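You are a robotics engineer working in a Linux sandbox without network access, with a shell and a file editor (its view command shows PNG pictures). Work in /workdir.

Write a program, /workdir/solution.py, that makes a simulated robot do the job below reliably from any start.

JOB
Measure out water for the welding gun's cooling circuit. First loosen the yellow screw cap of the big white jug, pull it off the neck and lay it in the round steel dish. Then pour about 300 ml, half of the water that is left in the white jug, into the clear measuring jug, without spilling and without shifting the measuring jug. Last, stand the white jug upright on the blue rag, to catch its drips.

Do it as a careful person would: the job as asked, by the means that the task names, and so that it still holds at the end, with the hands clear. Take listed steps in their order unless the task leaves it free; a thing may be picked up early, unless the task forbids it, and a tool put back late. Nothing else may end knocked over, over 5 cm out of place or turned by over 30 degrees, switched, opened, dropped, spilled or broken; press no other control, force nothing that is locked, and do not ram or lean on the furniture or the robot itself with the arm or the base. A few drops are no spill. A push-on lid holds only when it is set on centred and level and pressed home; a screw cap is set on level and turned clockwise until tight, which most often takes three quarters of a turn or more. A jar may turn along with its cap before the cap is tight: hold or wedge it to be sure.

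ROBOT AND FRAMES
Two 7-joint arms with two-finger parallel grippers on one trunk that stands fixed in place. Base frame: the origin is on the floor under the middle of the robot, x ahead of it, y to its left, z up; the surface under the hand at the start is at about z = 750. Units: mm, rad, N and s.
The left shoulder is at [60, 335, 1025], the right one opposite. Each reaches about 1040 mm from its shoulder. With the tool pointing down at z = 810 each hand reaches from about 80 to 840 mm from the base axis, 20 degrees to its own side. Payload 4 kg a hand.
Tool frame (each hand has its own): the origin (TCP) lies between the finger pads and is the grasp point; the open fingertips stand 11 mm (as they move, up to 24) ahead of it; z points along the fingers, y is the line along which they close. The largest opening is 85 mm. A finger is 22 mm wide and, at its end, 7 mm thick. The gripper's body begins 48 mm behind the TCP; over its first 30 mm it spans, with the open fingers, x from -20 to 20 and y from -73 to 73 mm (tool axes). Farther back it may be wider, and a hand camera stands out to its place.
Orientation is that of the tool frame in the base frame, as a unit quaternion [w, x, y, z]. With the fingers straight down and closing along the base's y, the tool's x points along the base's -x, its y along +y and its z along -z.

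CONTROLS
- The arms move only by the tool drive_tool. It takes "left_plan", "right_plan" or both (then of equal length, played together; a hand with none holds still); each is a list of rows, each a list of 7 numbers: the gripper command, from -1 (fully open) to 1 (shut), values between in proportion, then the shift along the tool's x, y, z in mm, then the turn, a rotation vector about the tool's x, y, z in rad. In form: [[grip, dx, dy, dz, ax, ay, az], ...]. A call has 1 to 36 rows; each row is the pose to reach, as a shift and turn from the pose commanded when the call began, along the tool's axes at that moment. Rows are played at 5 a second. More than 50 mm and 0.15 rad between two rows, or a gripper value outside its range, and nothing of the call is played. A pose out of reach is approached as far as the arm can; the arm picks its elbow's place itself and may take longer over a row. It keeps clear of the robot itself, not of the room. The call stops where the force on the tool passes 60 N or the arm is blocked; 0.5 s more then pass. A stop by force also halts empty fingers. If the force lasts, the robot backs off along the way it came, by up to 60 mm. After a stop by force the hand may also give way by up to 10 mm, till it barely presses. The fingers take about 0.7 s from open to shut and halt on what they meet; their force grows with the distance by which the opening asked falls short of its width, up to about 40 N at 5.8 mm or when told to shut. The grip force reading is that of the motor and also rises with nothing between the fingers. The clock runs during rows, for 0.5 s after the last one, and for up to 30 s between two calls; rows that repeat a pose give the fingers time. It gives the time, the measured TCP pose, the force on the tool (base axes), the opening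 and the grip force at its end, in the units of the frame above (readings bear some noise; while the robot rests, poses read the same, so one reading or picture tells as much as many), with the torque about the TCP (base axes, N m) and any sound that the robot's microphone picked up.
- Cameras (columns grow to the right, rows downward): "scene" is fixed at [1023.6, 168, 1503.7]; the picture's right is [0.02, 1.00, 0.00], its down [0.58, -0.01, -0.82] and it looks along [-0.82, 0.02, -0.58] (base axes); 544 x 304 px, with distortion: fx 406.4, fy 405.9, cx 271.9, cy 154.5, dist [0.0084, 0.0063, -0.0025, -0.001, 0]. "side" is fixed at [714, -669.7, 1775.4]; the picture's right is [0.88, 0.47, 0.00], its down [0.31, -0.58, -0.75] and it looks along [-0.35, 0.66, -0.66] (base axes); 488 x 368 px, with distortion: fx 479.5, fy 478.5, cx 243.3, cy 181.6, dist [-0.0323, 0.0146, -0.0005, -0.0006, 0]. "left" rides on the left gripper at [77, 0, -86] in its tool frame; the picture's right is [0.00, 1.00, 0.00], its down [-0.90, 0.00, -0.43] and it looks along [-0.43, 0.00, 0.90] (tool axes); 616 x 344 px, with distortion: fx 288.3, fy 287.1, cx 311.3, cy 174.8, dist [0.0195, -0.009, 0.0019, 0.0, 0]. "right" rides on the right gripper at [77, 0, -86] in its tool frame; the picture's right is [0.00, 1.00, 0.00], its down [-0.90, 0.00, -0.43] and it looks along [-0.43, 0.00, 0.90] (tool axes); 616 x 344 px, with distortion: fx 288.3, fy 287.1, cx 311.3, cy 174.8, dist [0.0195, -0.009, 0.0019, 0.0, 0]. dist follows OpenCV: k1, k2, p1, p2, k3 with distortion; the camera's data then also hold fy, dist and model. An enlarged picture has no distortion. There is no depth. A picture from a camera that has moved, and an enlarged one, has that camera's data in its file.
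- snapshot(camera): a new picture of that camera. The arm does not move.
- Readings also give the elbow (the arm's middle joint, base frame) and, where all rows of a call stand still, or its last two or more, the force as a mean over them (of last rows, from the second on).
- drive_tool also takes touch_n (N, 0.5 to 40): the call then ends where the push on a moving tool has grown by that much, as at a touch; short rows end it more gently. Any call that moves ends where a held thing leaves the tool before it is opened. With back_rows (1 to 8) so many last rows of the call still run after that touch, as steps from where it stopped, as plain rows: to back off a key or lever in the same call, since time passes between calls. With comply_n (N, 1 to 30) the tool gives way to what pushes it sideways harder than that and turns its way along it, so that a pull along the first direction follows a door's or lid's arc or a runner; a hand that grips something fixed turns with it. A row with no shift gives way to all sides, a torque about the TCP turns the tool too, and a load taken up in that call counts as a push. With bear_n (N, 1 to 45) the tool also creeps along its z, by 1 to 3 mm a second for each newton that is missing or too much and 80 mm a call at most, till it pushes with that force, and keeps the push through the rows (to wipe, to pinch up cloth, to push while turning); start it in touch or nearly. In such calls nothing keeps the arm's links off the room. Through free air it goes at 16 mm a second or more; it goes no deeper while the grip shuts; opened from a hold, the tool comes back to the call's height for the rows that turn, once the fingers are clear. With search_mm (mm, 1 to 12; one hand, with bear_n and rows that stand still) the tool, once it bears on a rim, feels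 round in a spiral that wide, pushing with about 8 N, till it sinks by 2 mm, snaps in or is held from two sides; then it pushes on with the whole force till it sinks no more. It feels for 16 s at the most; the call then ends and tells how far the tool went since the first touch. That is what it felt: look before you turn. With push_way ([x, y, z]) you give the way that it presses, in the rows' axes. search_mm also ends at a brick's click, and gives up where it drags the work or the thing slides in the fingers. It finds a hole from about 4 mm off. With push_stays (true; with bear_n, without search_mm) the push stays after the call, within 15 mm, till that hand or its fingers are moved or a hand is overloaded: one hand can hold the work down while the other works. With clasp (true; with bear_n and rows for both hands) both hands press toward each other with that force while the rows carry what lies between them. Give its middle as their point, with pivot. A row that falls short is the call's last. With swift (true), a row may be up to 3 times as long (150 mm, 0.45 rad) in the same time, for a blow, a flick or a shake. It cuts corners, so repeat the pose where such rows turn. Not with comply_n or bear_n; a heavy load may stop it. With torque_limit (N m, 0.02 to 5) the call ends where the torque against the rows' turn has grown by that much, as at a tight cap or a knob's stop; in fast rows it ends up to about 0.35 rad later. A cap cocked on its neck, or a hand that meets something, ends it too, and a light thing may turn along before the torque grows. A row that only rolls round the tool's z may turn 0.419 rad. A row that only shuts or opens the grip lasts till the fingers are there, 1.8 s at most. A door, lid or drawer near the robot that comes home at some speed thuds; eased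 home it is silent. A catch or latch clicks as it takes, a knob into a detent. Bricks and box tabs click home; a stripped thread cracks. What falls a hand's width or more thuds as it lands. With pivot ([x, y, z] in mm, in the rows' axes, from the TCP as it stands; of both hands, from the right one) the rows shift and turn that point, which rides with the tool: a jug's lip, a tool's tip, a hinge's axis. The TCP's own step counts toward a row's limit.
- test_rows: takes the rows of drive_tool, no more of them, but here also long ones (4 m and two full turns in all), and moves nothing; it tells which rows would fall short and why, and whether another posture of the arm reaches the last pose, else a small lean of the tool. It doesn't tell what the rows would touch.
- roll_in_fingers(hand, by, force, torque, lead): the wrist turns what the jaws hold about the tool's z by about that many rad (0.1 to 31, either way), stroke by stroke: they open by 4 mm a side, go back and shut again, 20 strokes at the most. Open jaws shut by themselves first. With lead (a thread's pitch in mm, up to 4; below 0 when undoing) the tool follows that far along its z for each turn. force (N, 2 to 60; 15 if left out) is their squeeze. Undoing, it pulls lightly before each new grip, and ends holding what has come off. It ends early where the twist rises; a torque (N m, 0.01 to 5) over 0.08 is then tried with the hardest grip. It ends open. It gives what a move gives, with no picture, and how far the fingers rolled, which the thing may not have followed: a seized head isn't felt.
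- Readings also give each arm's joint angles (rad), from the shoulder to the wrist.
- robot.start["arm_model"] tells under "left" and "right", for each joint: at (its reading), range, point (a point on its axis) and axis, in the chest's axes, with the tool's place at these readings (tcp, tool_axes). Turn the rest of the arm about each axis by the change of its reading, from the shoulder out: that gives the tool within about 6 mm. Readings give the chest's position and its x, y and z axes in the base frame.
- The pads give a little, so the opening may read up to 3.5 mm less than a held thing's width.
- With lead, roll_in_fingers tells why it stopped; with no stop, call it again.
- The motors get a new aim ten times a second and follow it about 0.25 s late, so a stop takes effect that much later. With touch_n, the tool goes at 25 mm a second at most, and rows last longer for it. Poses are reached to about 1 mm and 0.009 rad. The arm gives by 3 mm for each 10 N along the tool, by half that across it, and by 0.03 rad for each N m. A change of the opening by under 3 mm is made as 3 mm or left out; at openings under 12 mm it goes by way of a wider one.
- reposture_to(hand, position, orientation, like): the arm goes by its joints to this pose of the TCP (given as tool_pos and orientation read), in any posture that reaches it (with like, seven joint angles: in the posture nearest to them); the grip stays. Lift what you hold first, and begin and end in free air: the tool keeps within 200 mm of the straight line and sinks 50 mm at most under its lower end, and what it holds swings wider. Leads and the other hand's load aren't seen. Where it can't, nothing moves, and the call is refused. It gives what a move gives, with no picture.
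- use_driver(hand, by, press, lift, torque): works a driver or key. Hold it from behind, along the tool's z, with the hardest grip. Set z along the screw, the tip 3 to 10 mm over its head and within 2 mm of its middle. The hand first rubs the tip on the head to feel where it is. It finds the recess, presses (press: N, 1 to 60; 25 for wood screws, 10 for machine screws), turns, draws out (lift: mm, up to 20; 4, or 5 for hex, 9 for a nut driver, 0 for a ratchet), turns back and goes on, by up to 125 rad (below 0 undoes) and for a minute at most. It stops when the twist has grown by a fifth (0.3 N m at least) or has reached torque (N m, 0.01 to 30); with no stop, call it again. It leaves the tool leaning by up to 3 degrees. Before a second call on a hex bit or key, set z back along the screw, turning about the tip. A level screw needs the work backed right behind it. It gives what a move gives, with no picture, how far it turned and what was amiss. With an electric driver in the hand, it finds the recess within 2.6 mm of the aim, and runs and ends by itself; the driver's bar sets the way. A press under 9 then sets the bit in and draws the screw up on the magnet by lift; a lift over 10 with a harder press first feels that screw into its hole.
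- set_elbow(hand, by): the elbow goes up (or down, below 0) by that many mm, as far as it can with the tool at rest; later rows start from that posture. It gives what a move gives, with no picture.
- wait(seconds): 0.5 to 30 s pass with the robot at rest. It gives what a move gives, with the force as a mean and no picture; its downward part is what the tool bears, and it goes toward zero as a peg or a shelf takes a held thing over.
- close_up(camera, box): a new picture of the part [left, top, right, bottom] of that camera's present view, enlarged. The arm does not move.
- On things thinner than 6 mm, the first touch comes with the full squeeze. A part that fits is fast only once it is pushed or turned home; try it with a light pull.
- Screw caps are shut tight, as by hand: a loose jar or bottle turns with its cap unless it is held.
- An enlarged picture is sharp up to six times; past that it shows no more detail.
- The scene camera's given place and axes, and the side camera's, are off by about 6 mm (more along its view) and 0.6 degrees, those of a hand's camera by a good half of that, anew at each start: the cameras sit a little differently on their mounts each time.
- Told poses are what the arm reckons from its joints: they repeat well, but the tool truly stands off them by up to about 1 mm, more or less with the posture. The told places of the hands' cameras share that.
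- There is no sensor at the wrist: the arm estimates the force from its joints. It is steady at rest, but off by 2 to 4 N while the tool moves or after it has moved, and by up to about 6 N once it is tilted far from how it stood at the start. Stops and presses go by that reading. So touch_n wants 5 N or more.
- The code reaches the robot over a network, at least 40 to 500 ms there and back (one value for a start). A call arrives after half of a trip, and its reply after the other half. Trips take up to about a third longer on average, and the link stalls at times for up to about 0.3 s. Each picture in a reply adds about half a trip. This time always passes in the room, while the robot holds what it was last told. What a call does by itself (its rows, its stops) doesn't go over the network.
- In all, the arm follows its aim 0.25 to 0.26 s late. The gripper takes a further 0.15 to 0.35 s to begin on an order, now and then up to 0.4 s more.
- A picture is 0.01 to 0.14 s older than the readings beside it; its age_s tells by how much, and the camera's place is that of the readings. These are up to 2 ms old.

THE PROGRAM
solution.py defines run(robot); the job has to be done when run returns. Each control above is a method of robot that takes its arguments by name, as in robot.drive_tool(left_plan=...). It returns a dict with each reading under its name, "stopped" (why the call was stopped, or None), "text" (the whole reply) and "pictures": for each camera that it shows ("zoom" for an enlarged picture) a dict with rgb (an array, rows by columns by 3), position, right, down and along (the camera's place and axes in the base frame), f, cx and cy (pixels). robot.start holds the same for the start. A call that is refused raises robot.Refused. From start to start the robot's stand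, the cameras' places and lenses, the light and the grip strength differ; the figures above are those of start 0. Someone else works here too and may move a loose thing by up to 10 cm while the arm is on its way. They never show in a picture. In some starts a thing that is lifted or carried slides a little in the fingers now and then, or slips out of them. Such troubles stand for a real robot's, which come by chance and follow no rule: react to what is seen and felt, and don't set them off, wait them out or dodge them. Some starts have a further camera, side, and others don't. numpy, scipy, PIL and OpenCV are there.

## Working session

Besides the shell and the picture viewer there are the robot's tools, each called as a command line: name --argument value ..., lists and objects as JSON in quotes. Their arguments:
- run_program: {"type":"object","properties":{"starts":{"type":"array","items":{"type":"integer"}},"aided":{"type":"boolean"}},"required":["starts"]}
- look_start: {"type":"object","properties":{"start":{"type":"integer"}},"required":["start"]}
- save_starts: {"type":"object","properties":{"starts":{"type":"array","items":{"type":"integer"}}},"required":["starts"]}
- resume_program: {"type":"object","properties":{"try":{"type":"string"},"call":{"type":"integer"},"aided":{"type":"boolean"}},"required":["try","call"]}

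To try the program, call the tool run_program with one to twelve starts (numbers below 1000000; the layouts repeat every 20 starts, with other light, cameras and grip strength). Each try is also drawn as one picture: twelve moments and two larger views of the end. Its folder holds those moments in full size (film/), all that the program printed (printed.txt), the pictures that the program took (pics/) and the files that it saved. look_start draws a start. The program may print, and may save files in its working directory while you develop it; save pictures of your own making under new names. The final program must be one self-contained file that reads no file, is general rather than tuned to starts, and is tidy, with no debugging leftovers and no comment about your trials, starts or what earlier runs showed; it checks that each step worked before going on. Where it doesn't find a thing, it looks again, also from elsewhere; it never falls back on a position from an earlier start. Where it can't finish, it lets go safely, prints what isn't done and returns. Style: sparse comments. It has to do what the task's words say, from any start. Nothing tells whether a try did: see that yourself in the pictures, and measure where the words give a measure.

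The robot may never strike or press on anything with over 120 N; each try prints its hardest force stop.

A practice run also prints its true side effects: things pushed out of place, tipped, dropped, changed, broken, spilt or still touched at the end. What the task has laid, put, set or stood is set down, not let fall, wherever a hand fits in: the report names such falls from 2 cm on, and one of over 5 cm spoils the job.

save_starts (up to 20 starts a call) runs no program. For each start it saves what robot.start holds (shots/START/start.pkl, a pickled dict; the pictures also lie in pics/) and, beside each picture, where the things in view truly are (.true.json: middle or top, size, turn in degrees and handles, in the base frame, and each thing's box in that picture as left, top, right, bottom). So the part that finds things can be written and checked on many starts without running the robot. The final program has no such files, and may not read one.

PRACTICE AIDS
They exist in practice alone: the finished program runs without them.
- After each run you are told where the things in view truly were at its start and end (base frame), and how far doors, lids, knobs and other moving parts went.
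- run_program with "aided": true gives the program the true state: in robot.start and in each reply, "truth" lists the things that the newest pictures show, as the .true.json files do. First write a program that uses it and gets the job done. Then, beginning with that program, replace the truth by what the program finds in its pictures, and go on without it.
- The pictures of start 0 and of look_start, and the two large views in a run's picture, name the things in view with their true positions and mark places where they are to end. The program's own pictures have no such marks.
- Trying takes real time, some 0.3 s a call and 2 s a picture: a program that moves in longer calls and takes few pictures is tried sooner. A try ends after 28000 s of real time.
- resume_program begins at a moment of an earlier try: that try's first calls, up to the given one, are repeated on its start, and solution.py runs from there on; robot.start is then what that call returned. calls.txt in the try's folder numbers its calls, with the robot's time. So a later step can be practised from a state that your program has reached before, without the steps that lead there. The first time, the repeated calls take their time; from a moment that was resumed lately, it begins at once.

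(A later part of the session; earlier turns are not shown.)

```bash
cd /workdir; cat src/d_job.py
```

```text
LOOKOUTS = np.array([[480, 200, 1200], [460, 380, 1200], [470, 40, 1170], [560, 200, 1170], [380, 200, 1200]], float)
RIGHT_SHOULDER, RIGHT_REST = np.array([60.0, -335.0, 1025.0]), np.array([470.0, -240.0, 1130.0])
WORK_AREA, NEARBY = (np.array([450.0, 250.0]), (240, 550)), (130, 130)
FINDERS = {"capped jug": (find_capped_jug, 0.6), "open jug": (find_open_jug, 0.6), "cap": (find_loose_cap, 0.5),
           "dish": (find_dish, 0.6), "measuring jug": (find_cup, 0.5), "rag": (find_rag, 0.6)}
GRASP_HEADING, CAP_GRIP, CARRY, SAFE_TILT = 150.0, CAP_MIDDLE + 7, 355.0, 70.0
ASKED, FLOW = 300.0, 26.0


class Job:
    def __init__(self, robot):
        self.rig = Rig(robot)
        self.seen = {}
        self.bar, self.grasp = BAR, BAR_GRASP
        self.heading = GRASP_HEADING
        self.uncapped = self.at_bar = self.aloft = False
        self.empty, self.level, self.fillings, self.target, self.brink = None, 0.0, [], ASKED, 97.0

    def place(self, name):
        return self.seen[name].place

    def spot(self, name, view, anywhere=False, least=None):
        """Notes where this picture shows the thing; false if it does not."""
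        finder, sure = FINDERS[name]
        found = finder(view, *(WORK_AREA if anywhere else (self.place(name), NEARBY)))
        LOG('spot', name, found)
        if found.quality < (least or sure):
            return False
        self.seen[name] = found
        return True

    def survey(self, *names):
        """Looks over the bench from one place after another until all these things are found."""
        self.rig.rise("left", 330)
        for place in LOOKOUTS:
            self.rig.move("left", place, downward(0))
            view = self.rig.look()
            names = [name for name in names if not self.spot(name, view, anywhere=True)]
            if not names:
                return
        raise Setback("not to be seen: " + ", ".join(names))

    def look_down_on(self, name, height):
        """Brings the left hand right over a thing and returns its picture from there."""
        for _ in range(3):
            expected = self.place(name)
            self.rig.rise("left", height)
            self.rig.move("left", at_height(expected, height), downward(0))
            view = self.rig.look()
            if not self.spot(name, view):
                self.survey(name)
            elif apart(self.place(name), expected) < 40:
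                return view
        raise Setback(f"the {name} is not where it was seen")

    def make_ready(self):
        rig = self.rig
        rig.move("right", np.array([420.0, -220.0, 1190.0]))
        rig.reposture("right", RIGHT_REST, jug_axes(GRASP_HEADING) @ BAR_GRASP, [-0.5, 0.5, 0, 1.8, -1.1, 1.6, -0.8])
        rig.reposture("left", LOOKOUTS[0], downward(0), [0.3, 0.4, 0, 0.9, 0, 1.9, -0.3])

    def cap_below(self, place, height, yaw):
        self.rig.move("left", at_height(place, height), downward(yaw), swing=8)
        view = self.rig.look()
        caps = within(find_caps(view, CAP_MIDDLE), place, 25)
        if not caps:
            raise Setback("the white jug is not where it was seen")
        return caps[0], view

    def take_cap(self):
        """Grips the cap and turns the jug by it, till the handle faces the right hand."""
        rig = self.rig
        self.survey("capped jug", "dish", "measuring jug", "rag")
        jug, _, heading = self.seen["capped jug"]
        swing = wrap(GRASP_HEADING - heading)
        yaw = wrap(heading - 60 + swing / 2, 180) - 30 - swing / 2
        other = yaw + (90 if yaw < -30 else -90)
        rig.move("left", at_height(jug, 380), downward(yaw))

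        # Seen from two sides, the cap shows how the camera sits on its mount.
        (first, _), (second, across), (third, view) = (
            self.cap_below(jug, CAP_MIDDLE + 56, angle) for angle in (yaw, other, yaw))
        error = np.linalg.solve((downward(other) - downward(yaw))[:2, :2], (third - second)[:2])
        error = downward(yaw)[:, :2] @ error
        if apart(first, third) > 3 or np.linalg.norm(error) > 25:
            raise Setback("the white jug has moved")
        shift = view.axes @ error
        rig.camera_shift = rig.camera_shift + shift
        for picture in (across, view):
            picture.place += shift @ picture.axes
        jug = at_height(third + error, 0)
        heading = find_heading([across, view], jug)[0]
        LOG('calibrated', error, 'jug', jug, 'heading', heading)

        rig.move("left", at_height(jug, CAP_MIDDLE + 50), downward(yaw))
        touched = rig.feel("left", at_height(jug, CAP_GRIP), downward(yaw))
        LOG('at cap', touched)
        if touched or not within(find_caps(rig.look(), CAP_MIDDLE), jug, 8):
            raise Setback("the white jug has moved")
        rig.grip("left", 0)
        if not rig.holds("left", CAP_WIDTH):
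            raise Setback("the cap is not in the hand")
        rig.move("left", at_height(jug, CAP_GRIP), downward(yaw + wrap(GRASP_HEADING - heading)), swing=4)
        heading, quality = find_heading([rig.look()], jug)
        LOG('heading after turn', heading, quality)
        if abs(wrap(heading - GRASP_HEADING)) > 10:
            raise Setback("the white jug did not turn along")
        return jug

    def take_bar(self, jug, heading):
        rig = self.rig
        if abs(wrap(heading - GRASP_HEADING - 10)) > 50:
            raise Setback("the handle is turned out of reach")
        self.bar, self.grasp = BAR, BAR_GRASP
        bar, axes = self.holding(jug, jug_axes(heading))
        way = unit(axes[:, 2] * [1, 1, 0])
        rig.grips["right"] = 0.05
        rig.move("right", bar - 130 * way, axes)
        rig.move("right", bar - 65 * way, axes, step=15)
        self.at_bar = True
        if rig.feel("right", bar + 2 * way, axes, force=8):
            raise Setback("the fingers met the jug before its handle")
        rig.grip("right", 0)
        LOG('bar')
        if not rig.holds("right", BAR_WIDTH):
            raise Setback("the handle is not in the hand")
        self.seen["open jug"] = Sighting(jug, 1.0, heading)

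    def leave_bar(self):
        rig = self.rig
        rig.grip("right", 42)
        place, axes = rig.pose("right")
        way = unit(axes[:, 2] * [1, 1, 0])
        # A jug that has slid in the fingers still hangs on them by the top of its handle.
        if place[2] > BENCH + BAR[2] + 12:
            rig.feel("right", at_height(place, BAR[2] + 3))
            place = rig.pose("right")[0]
        if rig.feel("right", place - 50 * way):
            raise Setback("the fingers are caught in the handle")
        self.at_bar = False
        rig.move("right", place - 130 * way + 30 * Z)

    def undo_cap(self):
        rig = self.rig
        self.take_bar(self.take_cap(), GRASP_HEADING)
        for _ in range(3):
            stop = rig.call("roll_in_fingers", hand="left", by=-12, force=30, torque=2.0, lead=-3)
            LOG('roll', stop)
            if stop and "come off" in stop:
                self.uncapped = True
                rig.grip("left", 0)
                return
        raise Setback("the cap does not come off")

    def cap_in_dish(self):
        view = self.look_down_on("dish", 250)
        return bool(within(find_caps(view, DISH_FLOOR + CAP_HEIGHT / 2), self.place("dish"), 45))

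    def fetch_cap(self):
        """Picks the cap up again, from the neck or from the bench."""
        rig, jug = self.rig, self.place("open jug")
        rig.rise("left", 340)
        rig.move("left", at_height(jug, 340), downward(0))
        on_neck = within(find_caps(rig.look(), CAP_MIDDLE), jug, 25)
        if on_neck:
            cap, grip, yaw = on_neck[0], CAP_GRIP, 0
        else:
            self.survey("cap")
            self.look_down_on("cap", 300)
            cap, grip = self.place("cap"), CAP_HEIGHT / 2 + 7
            tall = min(jug, self.place("measuring jug"), key=lambda place: apart(place, cap))
            yaw = np.clip(wrap(bearing(cap - tall)), -120, 120)
            rig.move("left", at_height(cap, 300), downward(yaw))
            rig.feel("left", at_height(cap, 70), downward(yaw))
            if not self.spot("cap", rig.look()) or apart(self.place("cap"), cap) > 20:
                raise Setback("the cap has moved")
            cap = self.place("cap")
        rig.move("left", at_height(cap, grip + 50), downward(yaw), step=10)
        rig.feel("left", at_height(cap, grip), downward(yaw))
        rig.grip("left", 0)
        if not rig.holds("left", CAP_WIDTH, CAP_HEIGHT):
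            raise Setback("the cap is not in the hand")

    def lower_cap(self, place):
        rig = self.rig
        rig.feel("left", at_height(place, 12), force=6)
        LOG('cap down', rig.pose("left")[0])
        rig.grip("left", 70)
        rig.rise("left", 150)
        rig.grips["left"] = -1.0

    def lay_cap(self):
        rig = self.rig
        if not rig.holds("left", CAP_WIDTH, CAP_HEIGHT):
            if self.cap_in_dish():
                return
            self.fetch_cap()
        rig.move("left", at_height(rig.pose("left")[0], 330), step=12)
        LOG('cap off')
        rig.roll("left", -0.5)
        # The way to the dish leads round the measuring jug, not over it.
        cup = self.place("measuring jug")
        if rig.pose("left")[0][1] < cup[1]:
            rig.move("left", at_height(cup + [130, -100, 0], 300), downward(0))
            rig.move("left", at_height(cup + [130, 100, 0], 270), downward(0))
        self.look_down_on("dish", 250)
        dish = self.place("dish")
        rig.move("left", at_height(dish, 85), downward(0), step=25)
        if not self.spot("dish", rig.look(), least=0.3) or apart(self.place("dish"), dish) > 20:
            raise Setback("the dish has moved")
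        self.lower_cap(dish)
        if not self.cap_in_dish():
            raise Setback("the cap is not in the dish")

    def holding(self, origin, axes):
        """The right hand's pose when the jug has this one."""
        return origin + axes @ self.bar, axes @ self.grasp

    def jug_pose(self):
        place, axes = self.rig.pose("right")
        axes = axes @ self.grasp.T
        return place - axes @ self.bar, axes

    def tilt(self):
        return np.degrees(np.arccos(np.clip(self.jug_pose()[1][2, 2], -1, 1)))

    def pouring(self, tilt, margin=0.0):
        """The right hand's pose with the lip over the measuring jug, short of its middle by the stream's throw."""
        axes = jug_axes(self.heading, tilt)
        height = CUP_RIM + margin + np.interp(tilt, [70, 80, 90, 100, 115, 130], [110, 102, 90, 72, 54, 46])
        lip = at_height(self.place("measuring jug") - 30 * toward(self.heading), height)
        return self.holding(lip - axes @ LIP, axes)

    def bear(self, poses):
        rig = self.rig
        stop = rig.follow("right", poses)
        if stop or not rig.holds("right", BAR_WIDTH) or np.linalg.norm(rig.pose("right")[0] - poses[-1][0]) > 20:
            raise Setback(f"the white jug could not be carried: {stop}")

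    def carry(self, place, axes=None, step=22.0, swing=4.0):
        self.bear(self.rig.line("right", place, axes, step, swing, eased=True))

    def tip(self, tilt, margin=0.0, swing=1.5, eased=True, pause=0.0):
        """Tilts the jug about its lip."""
        start = self.tilt()
        tilts = [start] * round(5 * pause) + list(start + (tilt - start) * shares(abs(tilt - start) / swing, eased))
        self.bear([self.pouring(angle, margin) for angle in tilts])

    def watch(self, high=False):
        """Brings the left camera to where it sees the measuring jug, and the mouth over it."""
        cup = self.place("measuring jug")
        # The farther the measuring jug stands, the more the white jug points away, to spare the shoulder.
        self.heading = np.clip(160 - 0.26 * (apart(cup, RIGHT_SHOULDER) - 785), 135, 165)
        distance, aside, height, target = (200, 18, 430, 200) if high else (320, 38, 250, 150)
        camera = cup + distance * toward(self.heading - aside) + height * Z
        self.rig.move("left", *camera_pose(camera, cup + target * Z))

    def cup_stayed(self, view):
        cup = self.place("measuring jug")
        if not self.spot("measuring jug", view, least=0.3):
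            raise Setback("the measuring jug is not to be seen")
        return apart(self.place("measuring jug"), cup) < 15

    def find_mouth(self, views, reach, arc=175):
        """The mouth's place in the frame that the held jug is believed to have."""
        origin, axes = self.jug_pose()
        return Sighting(*search(
            lambda places: np.mean([mouth_score(view, origin + places @ axes.T, axes, arc) for view in views], axis=0),
            JUG_TOP * Z, reach, 3.0))

    def gauge(self, views, reach):
        """Learns from the mouth's place how the jug has slid and turned in the fingers."""
        before = self.bar, self.grasp
        for _ in range(2):
            mouth, quality, _ = self.find_mouth(views, reach)
            hinges = np.array([self.grasp[:, 1], Z])
            levers = np.cross(hinges, JUG_TOP * Z - self.bar)[:, 1]
            twist = Rotation.from_rotvec(mouth[1] / (levers @ levers) * levers @ hinges).as_matrix()
            self.bar, self.grasp = JUG_TOP * Z + twist.T @ (self.bar - mouth), twist.T @ self.grasp
            LOG('gauge', mouth - JUG_TOP * Z, quality, 'bar', self.bar)
            reach = np.minimum(reach, 9)
        if quality < 0.6:
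            self.bar, self.grasp = before
        return quality >= 0.6

    def hold_stayed(self, view, leeway):
        mouth, quality, _ = self.find_mouth([view], (15, 42, 0), arc=90)
        LOG('mouth', mouth - JUG_TOP * Z, quality)
        return quality < 0.65 or np.linalg.norm(mouth - JUG_TOP * Z) < leeway

    def hold_true(self):
        """Whether the jug has turned so little in the fingers that its tilt tells what it holds."""
        return Rotation.from_matrix(self.grasp @ LOADED_GRASP.T).magnitude() < np.radians(5)

    def hold_jug(self):
        if not self.at_bar:
            self.look_down_on("open jug", 420)
            jug, _, heading = self.seen["open jug"]
            self.take_bar(jug, heading)

    def lift_jug(self):
        rig = self.rig
        self.watch()
        start, squeeze, width = rig.pose("right")[0], rig.state["right_grip_force"], rig.state["right_grip_width"]
        self.bar, self.grasp, self.aloft = LOADED_BAR, LOADED_GRASP, True
        for place, step in ((start + 25 * Z, 9), (at_height(start, CARRY), 22)):
            self.carry(place, step=step)
            LOG('lifted')
            if rig.state["right_grip_force"] < 0.85 * squeeze or abs(rig.state["right_grip_width"] - width) > 1.3:
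                raise Setback("the white jug has slipped in the fingers")

    def aim(self):
        """Brings the mouth over the measuring jug, and checks that both are in their places."""
        rig = self.rig
        for _ in range(5):
            if np.linalg.norm(self.pouring(self.tilt())[0] - rig.pose("right")[0]) > 40:
                if self.tilt() > SAFE_TILT + 5:
                    self.carry(rig.pose("right")[0] + 20 * Z, jug_axes(self.heading, SAFE_TILT) @ self.grasp)
                self.watch()
                self.carry(*self.pouring(SAFE_TILT, 20), step=18)
                LOG('over cup', rig.state['right_joint angles'])
                self.tip(86, 20)
            self.watch(high=True)
            views = [rig.look()]
            if not self.cup_stayed(views[0]):
                continue
            self.watch()
            views.append(rig.look())
            if not self.gauge(views, (27, 45, 39)):
                raise Setback("the white jug's mouth is not to be seen")
            if (abs(self.bar - LOADED_BAR) > 15).any():
                raise Setback("the white jug has slid too far in the fingers")
            self.carry(*self.pouring(90), step=8, swing=1.5)
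            view = rig.look()
            cup, quality, _ = find_cup(view, self.place("measuring jug"), (15, 15))
            LOG('cup from the side', cup, quality)
            if quality > 0.3 and self.hold_stayed(view, 10):
                scale = Scale(view, cup)
                if self.empty is None:
                    self.empty = scale.wall(view)
                return scale
        raise Setback("the mouth could not be brought over the measuring jug")

    def read(self, view, scale):
        level = read_level(scale.wall(view), self.empty)
        if level is not None and level > self.level - 40:
            self.level = level

    def run_water(self, scale):
        """Tilts on, step by step, while watching the level, and tilts back in time; false if something moved."""
        rig = self.rig
        self.tip(self.brink, swing=2.5)
        kept, readings, pause = np.interp(self.brink, TILTS, KEPT), [], 0.0
        try:
            while kept > (KEPT[-1] if self.level else 250):
                view = rig.look()
                if not (scale.in_place(view) and self.hold_stayed(view, 18)):
                    return False
                self.read(view, scale)
                readings.append((rig.state["clock"], self.level))
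                times, levels = np.transpose(readings[-4:])
                cycle = np.ptp(times) / (len(times) - 1) if len(times) > 1 else 1.0
                rate = np.clip(np.polyfit(times, levels, 1)[0] if len(times) > 2 else 0, 1, 1.5 * FLOW)
                if 120 < self.level < 250 and len(readings) > 4 and self.hold_true():
                    self.fillings.append(self.level + np.interp(self.tilt(), TILTS, KEPT) + 35 + 2 * rate)
                    self.target = ASKED + np.clip((np.median(self.fillings) / 2 - ASKED) / 2, -45, 45)
                missing = self.target - self.level - rate * (0.45 + 0.6 * cycle)
                LOG('tilt %.1f kept %.0f level %.0f rate %.1f target %.0f missing %.0f rim %.2f' % (self.tilt(), kept, self.level, rate, self.target, missing, view.ring(scale.rim, CUP_RADIUS)[0]), np.round(self.fillings[-1:]))
                if missing < max(rate * cycle, 5):
                    pause = np.clip(missing / rate, 0, cycle)
                    break
                kept -= 70 if kept > 850 else min(FLOW * cycle, 40, max(0.35 * missing, 12))
                self.tip(np.interp(-kept, -KEPT, TILTS), swing=3, eased=False)
        finally:
            self.brink = max(self.tilt() - 3, 97)
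            self.tip(92, swing=5, eased=False, pause=pause)
        self.read(rig.look(), scale)
        LOG('poured', self.level, 'of', self.target)
        return True

    def pour(self):
        rig, aimed = self.rig, False
        self.hold_jug()
        self.look_down_on("measuring jug", 330)
        self.lift_jug()
        self.carry(rig.pose("right")[0], jug_axes(self.heading, SAFE_TILT) @ self.grasp)
        LOG('tilted')
        self.cup_stayed(rig.look())
        for _ in range(5):
            if not aimed:
                scale = self.aim()
                self.brink = max(np.interp(self.level - 1000, -KEPT, TILTS), 97)
            aimed = self.run_water(scale)
            if self.level > self.target - 25:
                return
            if aimed and not self.level:
                raise Setback("no water is to be seen in the measuring jug")
        raise Setback("too little water is in the measuring jug")

    def bring_over(self, base, heading):
        """Carries the jug clear of the measuring jug and, upright, to high over this place."""
        goal, axes = self.holding(at_height(base, CARRY - BAR[2]), jug_axes(heading))
        place = self.rig.pose("right")[0]
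        if self.tilt() > 45:
            way = (goal - place) * min(1, 170 / max(apart(goal, place), 1))
            self.carry(at_height(place + way, CARRY), jug_axes(self.heading, SAFE_TILT) @ self.grasp, step=30)
        self.carry(goal, axes, step=35, swing=6.5)
        LOG('upright')

    def set_down(self, base, heading):
        if not self.rig.feel("right", *self.holding(base - 40 * Z, jug_axes(heading)), force=8):
            raise Setback("the white jug found nothing to stand on")
        self.seen["open jug"], self.aloft = Sighting(at_height(self.jug_pose()[0], 0), 1.0, heading), False
        LOG('down', self.jug_pose()[0])

    def rag_seen(self, least):
        """Finds the rag from the side; returns a heading that squares the jug with it."""
        rag = self.place("rag")
        self.rig.rise("left", 300)
        self.rig.move("left", *camera_pose(rag + [0, 350, 320], rag + 40 * Z))
        if not self.spot("rag", self.rig.look(), least=least):
            raise Setback("the rag is not to be seen")
        return np.clip(170 + wrap(self.seen["rag"].heading - 170, 90), 150, 180)

    def stand_jug(self):
        rig = self.rig
        if not self.aloft:
            self.hold_jug()
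            self.lift_jug()
        self.bring_over(self.place("rag"), 170)
        heading = self.rag_seen(0.6)
        self.carry(*self.holding(self.place("rag") + 165 * Z, jug_axes(heading)), step=30)
        self.carry(*self.holding(self.place("rag") + 70 * Z, jug_axes(heading)), step=25)
        heading = self.rag_seen(0.25)
        rig.rise("left", 460)
        rig.move("left", at_height(self.place("rag") + [-40, 40, 0], 460), downward(0))
        self.gauge([rig.look()], (27, 45, 0))
        self.carry(*self.holding(self.place("rag") + 60 * Z, jug_axes(heading)), step=12, swing=3)
        self.set_down(self.place("rag"), heading)
        self.leave_bar()
        self.look_down_on("open jug", 420)
        if apart(self.place("open jug"), self.place("rag")) > 30:
            raise Setback("the white jug is not in the middle of the rag")

    def regroup(self):
        """Puts the jug back if it is in the air, and frees the hands of all but a loose cap."""
        rig = self.rig
        if self.aloft and rig.holds("right", BAR_WIDTH):
            jug, _, heading = self.seen["open jug"]
            self.watch()
            if self.tilt() > 20 or apart(self.jug_pose()[0], jug) > 30:
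                self.bring_over(jug, heading)
            if self.jug_pose()[0][2] > BENCH + 70:
                self.carry(*self.holding(jug + 70 * Z, jug_axes(heading)))
            self.set_down(jug, heading)
        self.aloft = False
        if not (self.uncapped and rig.holds("left", CAP_WIDTH, CAP_HEIGHT)):
            rig.grip("left", 85)
        rig.rise("left", 340)
        if self.at_bar:
            self.leave_bar()
        rig.move("right", at_height(rig.pose("right")[0], RIGHT_REST[2] - BENCH), step=20)
        rig.move("right", RIGHT_REST, jug_axes(GRASP_HEADING) @ BAR_GRASP)

    def put_cap_away(self):
        if self.rig.holds("left", CAP_WIDTH, CAP_HEIGHT):
            self.rig.move("left", at_height(self.place("dish"), 330), downward(0))
            self.lower_cap(self.place("dish"))


def attempt(step):
    try:
        step()
        return True
    except Setback as setback:
        print("Setback:", setback)
        LOG('SETBACK', step.__name__)
        return False


def run(robot):
    job = Job(robot)
    steps = [(job.make_ready, "bringing the arms into place"), (job.undo_cap, "undoing the cap"),
             (job.lay_cap, "laying the cap in the dish"), (job.pour, "pouring the water"),
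             (job.stand_jug, "standing the white jug on the rag")]
    for done, (step, _) in enumerate(steps):
        for _ in range(5):
            if attempt(step):
                break
            if done:
                attempt(job.regroup)
        else:
            attempt(job.put_cap_away)
            print("Not done:", ", ".join(text for _, text in steps[done:]))
            return
    print(f"Done, with about {job.level:.0f} ml in the measuring jug.")
```

```bash
cd /workdir; cat src/a_geo.py src/b_see.py src/c_rig.py
```

```text
"""Uncap the white jug, pour half of its water into the measuring jug, stand it on the rag."""
from collections import namedtuple

import cv2
import numpy as np
from scipy.ndimage import map_coordinates
from scipy.spatial.transform import Rotation

X, Y, Z = np.eye(3)
BENCH = 750.0

# Sizes in mm. Jug frame: origin under the neck, x away from the handle, z up.
JUG_TOP, MOUTH_RADIUS, NECK_LENGTH = 255.0, 20.5, 9.0
BAR, BAR_WIDTH = np.array([-70.0, 0.0, 160.0]), 24.0
LIP = np.array([MOUTH_RADIUS, 0.0, JUG_TOP])
# The water in ml that the jug keeps at a tilt in degrees.
TILTS = np.array([95, 99, 103, 107, 111, 115, 119, 123, 127, 131, 135.0])
KEPT = np.array([1227, 1007, 782, 568, 423, 325, 252, 197, 153, 117, 90.0])
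CAP_WIDTH, CAP_HEIGHT, CAP_MIDDLE = 48.0, 22.0, 260.0
DISH_RIM, DISH_RADIUS, DISH_FLOOR = 42.0, 74.5, 14.0
CUP_RIM, CUP_RADIUS, CUP_FLOOR, CUP_FLOOR_RADIUS = 144.0, 59.3, 4.0, 48.5
CUP_SCALE = ([4.0, 37.5, 67.5, 95.0], [0.0, 250.0, 500.0, 750.0])
WALL_HEIGHTS = np.arange(-4, 75, 0.25)
RAG_HALF, RAG_TOP = 93.0, 3.0


Sighting = namedtuple("Sighting", "place quality heading", defaults=[0.0])


class Setback(Exception):
    """A step did not work as planned."""


def unit(v):
    return np.asarray(v, float) / np.linalg.norm(v)


def toward(degrees):
    a = np.radians(degrees)
    return np.stack([np.cos(a), np.sin(a), 0 * a], -1)


def bearing(v):
    return np.degrees(np.arctan2(v[1], v[0]))


def wrap(degrees, period=360.0):
    return (degrees + period / 2) % period - period / 2


def apart(a, b):
    return float(np.linalg.norm((a - b)[:2]))


def at_height(point, height):
    return np.array([point[0], point[1], BENCH + height])


def turn(axis, degrees):
    return Rotation.from_rotvec(np.radians(degrees) * axis).as_matrix()


def frame(z, y):
    z = unit(z)
    y = unit(y - z * (y @ z))
    return np.column_stack([np.cross(y, z), y, z])


def downward(yaw):
    """Tool pointing down, its camera on the side of this bearing."""
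    return frame(-Z, toward(yaw - 90))


def camera_pose(place, target):
    """Tool pose that puts the hand camera at place, under the fingers, looking at target."""
    along = unit(target - place)
    down = unit(Z - along * along[2])
    axes = frame(0.903 * along - 0.43 * down, np.cross(down, along))
    return place - axes @ [77.0, 0.0, -86.0], axes


def jug_axes(heading, tilt=0.0):
    return turn(Z, heading) @ turn(Y, tilt)


# The bar is taken from the side, so that the pads bear the jug's tipping moment.
BAR_GRASP = frame(toward(-65) - np.tan(np.radians(15)) * Z, toward(25))


# Under the jug's weight the pads give by about this much.
LOADED_BAR, LOADED_GRASP = BAR + [1, -3, 1], turn(unit([3, 1.5, 2.5]), -4) @ BAR_GRASP
class View:
    """A picture with its camera model, colour maps and edge directions."""

    def __init__(self, picture, shift=np.zeros(3)):
        self.axes = np.array([picture["right"], picture["down"], picture["along"]], float)
        self.place = np.array(picture["position"], float) + shift @ self.axes
        self.focal = np.array([picture["f"], picture.get("fy", picture["f"])], float)
        self.centre = np.array([picture["cx"], picture["cy"]], float)
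        self.dist = np.array(picture.get("dist", np.zeros(5)), float)
        rgb = cv2.GaussianBlur(np.asarray(picture["rgb"], np.float32), (0, 0), 0.8) + 4
        r, g, b = cv2.split(rgb)
        self.light = rgb.mean(2)
        self.red = (r - g) / (r + g)
        self.blue = (b - r) / (b + r)
        self.yellow = ((g - b) / (g + b) > 0.3) & (self.red < 0.25) & (self.red > 0) & (r > 60)
        slope = (cv2.Sobel(rgb, -1, 1, 0) + 1j * cv2.Sobel(rgb, -1, 0, 1)) / 8
        twice = (slope ** 2).mean(2)
        real, imag, power = (cv2.GaussianBlur(m, (0, 0), 1.0) for m in
                             (twice.real.copy(), twice.imag.copy(), (abs(slope) ** 2).mean(2)))
        self.edge = (real + 1j * imag) / (power + 1 + 2 * np.percentile(power, 25))

    def pixel(self, points):
        d = (points - self.place) @ self.axes.T
        xy = np.clip(d[..., :2] / np.maximum(d[..., 2:], 1), -2, 2)
        x, y = xy[..., 0], xy[..., 1]
        k1, k2, p1, p2, k3 = self.dist
        s = x * x + y * y
        radial = 1 + s * (k1 + s * (k2 + s * k3))
        xy = np.stack([x * radial + 2 * p1 * x * y + p2 * (s + 2 * x * x),
                       y * radial + 2 * p2 * x * y + p1 * (s + 2 * y * y)], -1)
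        return xy * self.focal + self.centre

    def ground(self, pixels, height):
        """Where these pixels' rays meet the plane at this height over the bench."""
        xy = ((np.reshape(pixels, (-1, 2)) - self.centre) / self.focal)[:, None]
        xy = cv2.undistortPoints(xy, np.eye(3), self.dist)[:, 0]
        rays = np.column_stack([xy, np.ones(len(xy))]) @ self.axes
        return self.place + rays * (BENCH + height - self.place[2]) / np.minimum(rays[:, 2:], -1e-3)

    def sample(self, image, points, outside=0.0):
        uv = self.pixel(points)
        return map_coordinates(image, [uv[..., 1], uv[..., 0]], order=1, cval=outside)

    def ring(self, centres, radius, axes=np.eye(3), count=48):
        """How well edges follow a circle about each centre, from -1 to 1."""
        out = toward(np.arange(count) * 360 / count) @ axes.T
        points = centres[:, None] + radius * out
        way = (self.pixel(points + np.cross(axes[:, 2], out)) - self.pixel(points)) @ [1, 1j]
        return -(self.sample(self.edge, points) * np.exp(-2j * np.angle(way))).real.mean(1)

    def paleness(self, centres, radius):
        """How much less red a disc about each centre is than the bench round it."""
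        out = toward(np.arange(0, 360, 30))
        inner, outer = (self.sample(self.red, centres[:, None] + k * radius * out, 0.15) for k in (0.8, 1.3))
        return np.percentile(outer, 70, axis=1) - np.percentile(inner, 70, axis=1)


def search(score, centre, reach, step):
    """Best place and its score on a grid about centre, refined twice."""
    reach = np.array(reach, float)
    for _ in range(3):
        lines = [np.arange(-(r // step), r // step + 1) * step for r in reach]
        grid = centre + np.stack(np.meshgrid(*lines), -1).reshape(-1, 3)
        scores = np.concatenate([score(part) for part in np.array_split(grid, len(grid) // 4000 + 1)])
        centre = grid[scores.argmax()]
        reach, step = np.where(reach > 0, 1.01 * step, 0), step / 3
    return centre, float(scores.max())


def find_caps(view, height):
    """Yellow blobs that have the cap's size and shape if their middle is at this height."""
    mask = cv2.morphologyEx(view.yellow.astype(np.uint8), cv2.MORPH_OPEN, np.ones((3, 3)))
    found = []
    for outline in cv2.findContours(mask, cv2.RETR_EXTERNAL, cv2.CHAIN_APPROX_NONE)[0]:
        if len(outline) < 20:
            continue
        hull = cv2.convexHull(view.ground(outline.astype(float), height)[:, :2].astype(np.float32))
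        moments, sides = cv2.moments(hull), sorted(cv2.minAreaRect(hull)[1])
        if not 0.8 * CAP_WIDTH < sides[0] < 1.2 * CAP_WIDTH:
            continue
        place = at_height(np.array([moments["m10"], moments["m01"]]) / moments["m00"], height)
        length = CAP_WIDTH + CAP_HEIGHT * apart(place, view.place) / (view.place[2] - place[2])
        if sides[1] < 1.2 * length and moments["m00"] < 0.92 * sides[0] * sides[1]:
            found.append((abs(sides[0] - CAP_WIDTH) + abs(sides[1] - length) / 2, place))
    return [place for _, place in sorted(found, key=lambda f: f[0])]


def jug_parts():
    """Convex pieces of the white jug, as points in its frame."""
    out = toward(np.arange(0, 360, 22.5) + 11)

    def slab(back, front, half, height):
        corners = np.where(out > 0, [front - 21, half - 21, 0], [back + 21, 21 - half, 0])
        return corners + 21 * out + height * Z

    bar = [[BAR[0], 0, height] + BAR_WIDTH / 2 * out for height in (120, 198)]
    link = [-62, 0, 215] + BAR_WIDTH / 2 * out
    return [np.vstack(part) for part in (
        [slab(-85, 85, 59, 3), slab(-85, 85, 59, 118)],
        [slab(-26, 85, 59, 118), slab(-26, 85, 59, 195), slab(-26, 72, 51, 213), slab(-21, 21, 21, 240)],
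        [*bar, link], [link, slab(-21, 21, 21, 228)])]


def find_heading(views, base):
    """The heading whose outline best covers the white of the jug, and the share that it covers."""
    headings, parts = np.arange(0, 360, 1.5), jug_parts()
    gain, area = np.zeros((2, len(headings)))
    for view in views:
        white = np.nanmedian(view.sample(view.red, base + 190 * Z + 40 * toward(headings), np.nan))
        vote = np.clip((0.07 - abs(view.red - min(0.08, np.nan_to_num(white)))) / 0.03, -1, 1)
        vote[view.yellow | (view.light < 60) & (vote > 0)] = 0
        for i, heading in enumerate(headings):
            mask = np.zeros(vote.shape, np.uint8)
            for part in parts:
                outline = view.pixel(base + part @ jug_axes(heading).T)
                cv2.fillConvexPoly(mask, cv2.convexHull(np.round(16 * outline).astype(np.int32)), 1, shift=4)
            votes = vote[mask > 0]
            gain[i] += votes.sum() / np.sqrt(vote.size)
            area[i] += abs(votes).sum() / np.sqrt(vote.size)
    best = gain.argmax()
    return headings[best], gain[best] / max(area[best], 1e-6)


def mouth_score(view, centres, axes, arc=175):
    """How well the open neck, dark inside and white outside, fits these centres, on the arc opposite the lip."""
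    out = toward(np.arange(180 - arc, 181 + arc, 10)) @ axes.T
    far = out @ (centres.mean(0) - view.place) > 0
    middles = centres[:, None] - NECK_LENGTH * far[:, None] * axes[:, 2]
    core, inner, outer = (view.sample(view.light, middles + (MOUTH_RADIUS + gap) * out, 1.0) for gap in (-9, -2, 2))
    grey = abs(view.sample(view.red, middles + (MOUTH_RADIUS - 6) * out, 1.0)) < 0.1
    dark = np.maximum(core, inner)
    return np.tanh(10 * (outer - dark) / (outer + dark)).mean(1) * grey.mean(1)


def jug_under(view, tops):
    """The standing white jug, if one of these places is its top."""
    found = [Sighting(None, -1.0)]
    for top in tops:
        heading, quality = find_heading([view], at_height(top, 0))
        found.append(Sighting(at_height(top, 0), quality, heading))
    return max(found, key=lambda sighting: sighting.quality)


def within(places, near, reach):
    return [place for place in places if (abs(place[:2] - near[:2]) < reach).all()]


def find_capped_jug(view, near, reach):
    return jug_under(view, within(find_caps(view, CAP_MIDDLE), near, reach))


def find_open_jug(view, near, reach):
    top, quality = search(lambda places: mouth_score(view, places, np.eye(3)),
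                          at_height(near, JUG_TOP + 2), [*reach, 0], 3.0)
    return jug_under(view, [top] if quality > 0.6 else [])


def find_loose_cap(view, near, reach):
    caps = within(find_caps(view, CAP_HEIGHT / 2), near, reach)
    return Sighting(caps[0], 1.0) if caps else Sighting(None, -1.0)


def find_dish(view, near, reach):
    def score(places):
        rim = places + DISH_RIM * Z
        return view.ring(rim, DISH_RADIUS) * np.clip(view.paleness(rim, DISH_RADIUS) / 0.12, 0, 1)

    return Sighting(*search(score, at_height(near, 0), [*reach, 0], 5.0))


def find_cup(view, near, reach):
    """The clear measuring jug, by the circles of its rim and floor."""
    def score(places):
        rim = places + CUP_RIM * Z
        circles = view.ring(rim, CUP_RADIUS) + view.ring(places + CUP_FLOOR * Z, CUP_FLOOR_RADIUS)
        return circles / 2 * np.clip((0.16 - view.paleness(rim, CUP_RADIUS)) / 0.06, 0, 1)

    return Sighting(*search(score, at_height(near, 0), [*reach, 0], 3.0))


def find_rag(view, near, reach):
    """The rag's middle and turn: a square with blue inside and none round it."""
    blue = np.clip((view.blue - 0.15) / 0.1, 0, 1)
    bench = np.clip((view.red - 0.08) / 0.04, 0, 1) * ~view.yellow
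    vote = blue - bench
    line = np.linspace(-1, 1, 8)
    square = np.array([[a, b, 0] for a in line for b in line])
    border = square[abs(square).max(1) == 1]
    inside = np.vstack([square * (RAG_HALF - 20), border * (RAG_HALF - 4), border * (RAG_HALF - 11)])
    outside = np.vstack([border * (RAG_HALF + 4), border * (RAG_HALF + 11)])
    fits = []
    for yaw in range(-45, 45, 5):
        def score(places):
            votes = view.sample(vote, places[:, None] + inside @ turn(Z, yaw).T)
            spill = view.sample(blue, places[:, None] + outside @ turn(Z, yaw).T)
            return (votes.sum(1) - spill.sum(1)) / len(inside)

        fits.append(Sighting(*search(score, at_height(near, RAG_TOP), [*reach, 0], 15.0), yaw))
    return max(fits, key=lambda fit: fit.quality)


class Scale:
    """The measuring jug as it shows in pictures taken from one place."""

    def __init__(self, view, cup):
        self.floor = search(lambda places: view.ring(places + CUP_FLOOR * Z, CUP_FLOOR_RADIUS), cup, (6, 6, 0), 1.5)[0]
        self.rim = cup[None] + CUP_RIM * Z
        self.sharpness = view.ring(self.rim, CUP_RADIUS)[0]
        LOG('floor', self.floor, 'rim', self.rim, self.sharpness)

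    def in_place(self, view):
        return view.ring(self.rim, CUP_RADIUS)[0] > 0.4 * self.sharpness

    def wall(self, view):
        """The redness of the bench as seen through four strips of the far wall, by height."""
        strips = np.array([-36, -12, 12, 36])[:, None] + np.arange(-11, 12, 1.5)
        out = toward(bearing(self.floor - view.place) + strips)
        radii = np.interp(WALL_HEIGHTS, [CUP_FLOOR, CUP_RIM], [CUP_FLOOR_RADIUS, CUP_RADIUS - 1])
        return view.sample(view.red, self.floor + np.multiply.outer(radii, out) + WALL_HEIGHTS[:, None, None, None] * Z)


def read_level(wall, empty):
    """The water in ml, by how high it pales the wall; None if no waterline is plain."""
    weight = np.clip(empty - 0.05, 0, 0.1)
    paler = (weight * np.clip(1 - wall / np.maximum(empty, 0.05), -0.2, 1.2)).sum(2) / (weight.sum(2) + 0.05)
    steps = np.array([np.convolve(strip, np.repeat([-1, 0, 1], [14, 3, 14]) / 14, "valid") for strip in paler.T])
    heights = WALL_HEIGHTS[steps.argmax(1) + 15][steps.max(1) > 0.16]
    LOG('strips', WALL_HEIGHTS[steps.argmax(1) + 15], (100 * steps.max(1)).round())
    agreeing = heights[(abs(heights[:, None] - heights) < 6).sum(1) > 1]
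    return float(np.interp(np.median(agreeing), *CUP_SCALE)) if len(agreeing) >= 3 else None


def shares(length, eased):
    """Shares of a way that is so many rows long at top speed."""
    k = np.linspace(0, 1, int(length * (np.pi / 2 if eased else 1)) + 2)[1:]
    return (1 - np.cos(np.pi * k)) / 2 if eased else k


class Rig:
    """The robot, driven by poses in the base frame."""

    def __init__(self, robot):
        self.robot, self.state = robot, robot.start
        self.grips = {"left": -1.0, "right": -1.0}
        self.camera_shift = np.zeros(3)

    def call(self, control, **arguments):
        """Runs a control and returns why it stopped, if it did."""
        try:
            self.state = getattr(self.robot, control)(**arguments)
            return self.state["stopped"]
        except self.robot.Refused as refusal:
            self.state = self.robot.wait(seconds=0.5)
            return f"refused: {refusal}"

    def pose(self, hand):
        w, x, y, z = self.state[hand + "_orientation"]
        return np.array(self.state[hand + "_tool_pos"], float), Rotation.from_quat([x, y, z, w]).as_matrix()

    def holds(self, hand, *widths):
        return self.grips[hand] == 1 and any(abs(self.state[hand + "_grip_width"] - w + 1) < 5 for w in widths)

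    def rows(self, hand, poses):
        place, axes = self.pose(hand)
        return [[self.grips[hand], *(axes.T @ (p - place)).tolist(),
                 *Rotation.from_matrix(axes.T @ a).as_rotvec().tolist()] for p, a in poses]

    def follow(self, hand, poses, **options):
        for i in range(0, len(poses), 36):
            stop = self.call("drive_tool", **{hand + "_plan": self.rows(hand, poses[i:i + 36])}, **options)
            if stop:
                return stop

    def line(self, hand, place, axes=None, step=35.0, swing=6.0, eased=False):
        """Poses from here to there, at most step mm and swing degrees apart."""
        start, start_axes = self.pose(hand)
        change = np.zeros(3) if axes is None else Rotation.from_matrix(axes @ start_axes.T).as_rotvec()
        length = max(np.linalg.norm(place - start) / step, np.degrees(np.linalg.norm(change)) / swing)
        return [(start + k * (place - start), Rotation.from_rotvec(k * change).as_matrix() @ start_axes)
                for k in shares(length, eased)]

    def move(self, hand, place, axes=None, **pace):
        stop = self.follow(hand, self.line(hand, place, axes, **pace))
        if stop or np.linalg.norm(self.pose(hand)[0] - place) > 25:
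            raise Setback(f"the {hand} hand fell short: {stop}")

    def rise(self, hand, height):
        place = self.pose(hand)[0]
        if place[2] < BENCH + height - 3:
            self.move(hand, at_height(place, height), step=20)

    def feel(self, hand, place, axes=None, force=7.0):
        """Moves slowly; returns the stop if something is touched on the way."""
        return self.follow(hand, self.line(hand, place, axes, step=4.5), touch_n=force)

    def roll(self, hand, wrist):
        """Rolls the tool about its own axis to this angle of the last joint."""
        angle = wrist - self.state[hand + "_joint angles"][6]
        steps = np.linspace(0, angle, int(abs(angle) / 0.3) + 2)[1:].tolist()
        self.call("drive_tool", **{hand + "_plan": [[self.grips[hand], 0, 0, 0, 0, 0, a] for a in steps]})

    def grip(self, hand, opening):
        self.grips[hand] = 1 - 2 * opening / 85
        self.call("drive_tool", **{hand + "_plan": [[self.grips[hand], 0, 0, 0, 0, 0, 0]] * 2})

    def reposture(self, hand, place, axes, like):
        x, y, z, w = Rotation.from_matrix(axes).as_quat().tolist()
        stop = self.call("reposture_to", hand=hand, position=place.tolist(), orientation=[w, x, y, z], like=like)
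        if stop:
            raise Setback(f"the {hand} arm could not change its posture: {stop}")

    def look(self):
        return View(self.robot.snapshot(camera="left")["pictures"]["left"], self.camera_shift)
```

```bash
cd /workdir; cat k5.py; cat kin.py; cat t10.py; cat ov2.py; cat mt.py; ls runs; nproc
```

```text
import kin
from solution import *
np.set_printoptions(precision=2,suppress=True,linewidth=170)
def path(h,q,poses):
    worst=0
    for (p0,A0),(p1,A1) in zip(poses,poses[1:]):
        w=Rotation.from_matrix(A1@A0.T).as_rotvec()
        for k in np.linspace(0,1,7)[1:]:
            q,e=kin.ik(h,p0+k*(p1-p0),Rotation.from_rotvec(k*w).as_matrix()@A0,q); worst=max(worst,e)
        pts=kin.fk(h,q)[2]
        print('   ',q,'err %.3f'%worst,'tcp',p1.round(),'wrist',pts[5].round(),'elbow',pts[3].round())
    return q
for cup in ([380,380],[430,380],[430,430],[330,380],[500,490]):
    cup=at_height(cup,0); H=np.clip(160-0.26*(apart(cup,RIGHT_SHOULDER)-785),135,165); print(cup,H)
    q,_=kin.ik('left',at_height(cup,330),downward(0),np.array([0.3,0.4,0,0.9,0,1.9,-0.3]))
    A=camera_pose(cup+320*toward(H-38)+250*Z,cup+150*Z); B=camera_pose(cup+190*toward(H-38)+430*Z,cup+190*Z)
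    path('left',q,[(at_height(cup,330),downward(0)),A,B,A])
import numpy as np, pickle
from scipy.spatial.transform import Rotation as Rot
from scipy.optimize import least_squares
from lib0 import *
S=pickle.load(open('/workdir/shots/0/start.pkl','rb'))
C=np.array([0,0,1024.8])
def fk(h,q):
    m=S['arm_model'][h]; R=np.eye(3); t=np.zeros(3); pts=[]; ax=[]
    for a,p,w,qi in zip(m['at'],m['point'],m['axis'],q):
        p=np.array(p); w=np.array(w)/np.linalg.norm(w)
        pts.append(R@p+t+C); ax.append(R@w)
        Ri=Rot.from_rotvec(w*(qi-a)).as_matrix()
        t=t+R@(p-Ri@p); R=R@Ri
    return R@np.array(m['tcp'])+t+C, R@np.array(m['tool_axes']).T, np.array(pts), np.array(ax)
def ik(h,p,R,q0,w=0.02):
    rg=np.array(S['arm_model'][h]['range']); q0=np.clip(q0,rg[:,0]+1e-3,rg[:,1]-1e-3)
    def f(q):
        a,B,_,_=fk(h,q)
        return np.r_[(a-p)/100,Rot.from_matrix(B@R.T).as_rotvec()*2,w*(q-q0)]
    s=least_squares(f,q0,bounds=(rg[:,0],rg[:,1]))
    return s.x,np.linalg.norm(s.fun[:6])
if __name__=='__main__':
    np.set_printoptions(precision=2,suppress=True,linewidth=150)
    for h in('left','right'):
        p,R,pts,ax=fk(h,np.zeros(7)); print(h,p,R,pts,ax,sep='\n')
    for pitch in (0,20,35):
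      for sg in (1,-1):
       for pd in (1,-1):
        print('pitch',pitch,'camera','up' if sg>0 else 'down','pour toward x',pd)
        a=np.radians(pitch); R0=axes([0,np.cos(a),-np.sin(a)],[sg,0,0])
        best=None
        for q7 in(-2,0,2):
            q,e=ik('right',np.array([450,30,921]),R0,np.array([0,0.6,0,1.9,1.2,1.4,q7]))
            if best is None or e<best[1]-1e-3: best=(q,e)
        q,e=best; print('  grasp',q,round(e,3),fk('right',q)[2][3])
        for th in (0,30,60,90,115):
            T=Rot.from_rotvec([0,pd*np.radians(th),0]).as_matrix()
            lip=np.array([445,400,1100-th*1.3]); p=lip+T@np.array([-pd*19,-70,-97])
            q,e=ik('right',p,T@R0,q); print('  ',th,q,round(e,3),fk('right',q)[2][[3,5]].ravel())
from ov2 import *
d=sys.argv[1]; t0=float(sys.argv[2]); t1=float(sys.argv[3]) if len(sys.argv)>3 else 1e9
ims=[]
for v in looks(d):
    if t0<v.info['clock']<t1:
        im=cv2.resize(v.rgb[20:335,235:385,::-1],None,fx=2,fy=2,interpolation=cv2.INTER_CUBIC)[::-1,::-1].copy(); im=cv2.convertScaleAbs(im,alpha=1.3)
        cv2.putText(im,'%.1f'%v.info['clock'],(4,16),0,.6,(0,255,0),2); ims.append(im)
sheet(ims[:12],6)
import json,sys,glob,pickle
exec(open('src/a_geo.py').read()+open('src/b_see.py').read())
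np.set_printoptions(precision=1,suppress=True,linewidth=200)
def DBG(h,s): print('     ',h,(100*s).astype(int),end=' ')
def looks(d,RES=False):
    L=pickle.load(open(f'runs/{d}/looks.pkl','rb')); fs=[f for f in sorted(glob.glob(f'runs/{d}/pics/*_left.png')) if '/000_' not in f]
    fs=fs[:len(L)] if not RES else fs[-len(L):]; out=[]
    for l,f in zip(L,fs):
        c=json.load(open(f[:-4]+'.json')); c['rgb']=cv2.imread(f)[:,:,::-1]; v=View(c,l['shift']); v.rgb=c['rgb']; v.info=l; v.name=f; out.append(v)
    return out
def truth(v,name):
    return next((t for t in v.info['truth'] or [] if t['name'].startswith(name)),None)
def draw(v,rings,sc=1.3):
    im=cv2.resize(v.rgb[:,:,::-1],None,fx=sc,fy=sc,interpolation=cv2.INTER_CUBIC)
    for c,r,A,col in rings:
        for p in v.pixel(c+r*toward(np.arange(0,360,15))@A.T): cv2.circle(im,tuple(((p+.5)*sc).astype(int)),1,col,-1)
    cv2.putText(im,'%s %.1f'%(v.name[-12:-9],v.info['clock']),(4,16),0,.5,(0,255,0)); return im
def sheet(ims,cols):
    while len(ims)%cols: ims.append(0*ims[0])
    cv2.imwrite('v/a.png',np.vstack([np.hstack(ims[i:i+cols]) for i in range(0,len(ims),cols)]))
import cv2,glob,sys,numpy as np,os
# mt.py rundir cols scale pattern...
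d=sys.argv[1]; cols=int(sys.argv[2]); sc=float(sys.argv[3]); fs=[]
for p in sys.argv[4:]: fs+=sorted(glob.glob(f'{d}/{p}.png'))
ims=[cv2.imread(f) for f in fs]
H=max(i.shape[0] for i in ims); W=max(i.shape[1] for i in ims)
out=[]
for f,i in zip(fs,ims):
    i=cv2.copyMakeBorder(i,0,H-i.shape[0],0,W-i.shape[1],0); i=cv2.resize(i,None,fx=sc,fy=sc,interpolation=cv2.INTER_AREA if sc<1 else cv2.INTER_CUBIC)
    cv2.putText(i,os.path.basename(f)[:-4],(4,16),0,0.5,(0,255,0),1); out.append(i)
while len(out)%cols: out.append(np.zeros_like(out[0]))
cv2.imwrite('v/a.png',np.vstack([np.hstack(out[r:r+cols]) for r in range(0,len(out),cols)]))
002_start1
003_start1
004_start1
005_start1
006_start1
007_start1
008_start0
008_start2
009_start0
010_start0
011_start2
012_start2
012_start3
013_start2
013_start3
014_start3
015_start4
015_start5
015_start6
015_start7
015_start8
015_start9
016_start5
016_start9
017_start10
017_start11
017_start12
017_start13
017_start14
017_start15
017_start16
017_start17
017_start18
017_start19
017_start9
2
```

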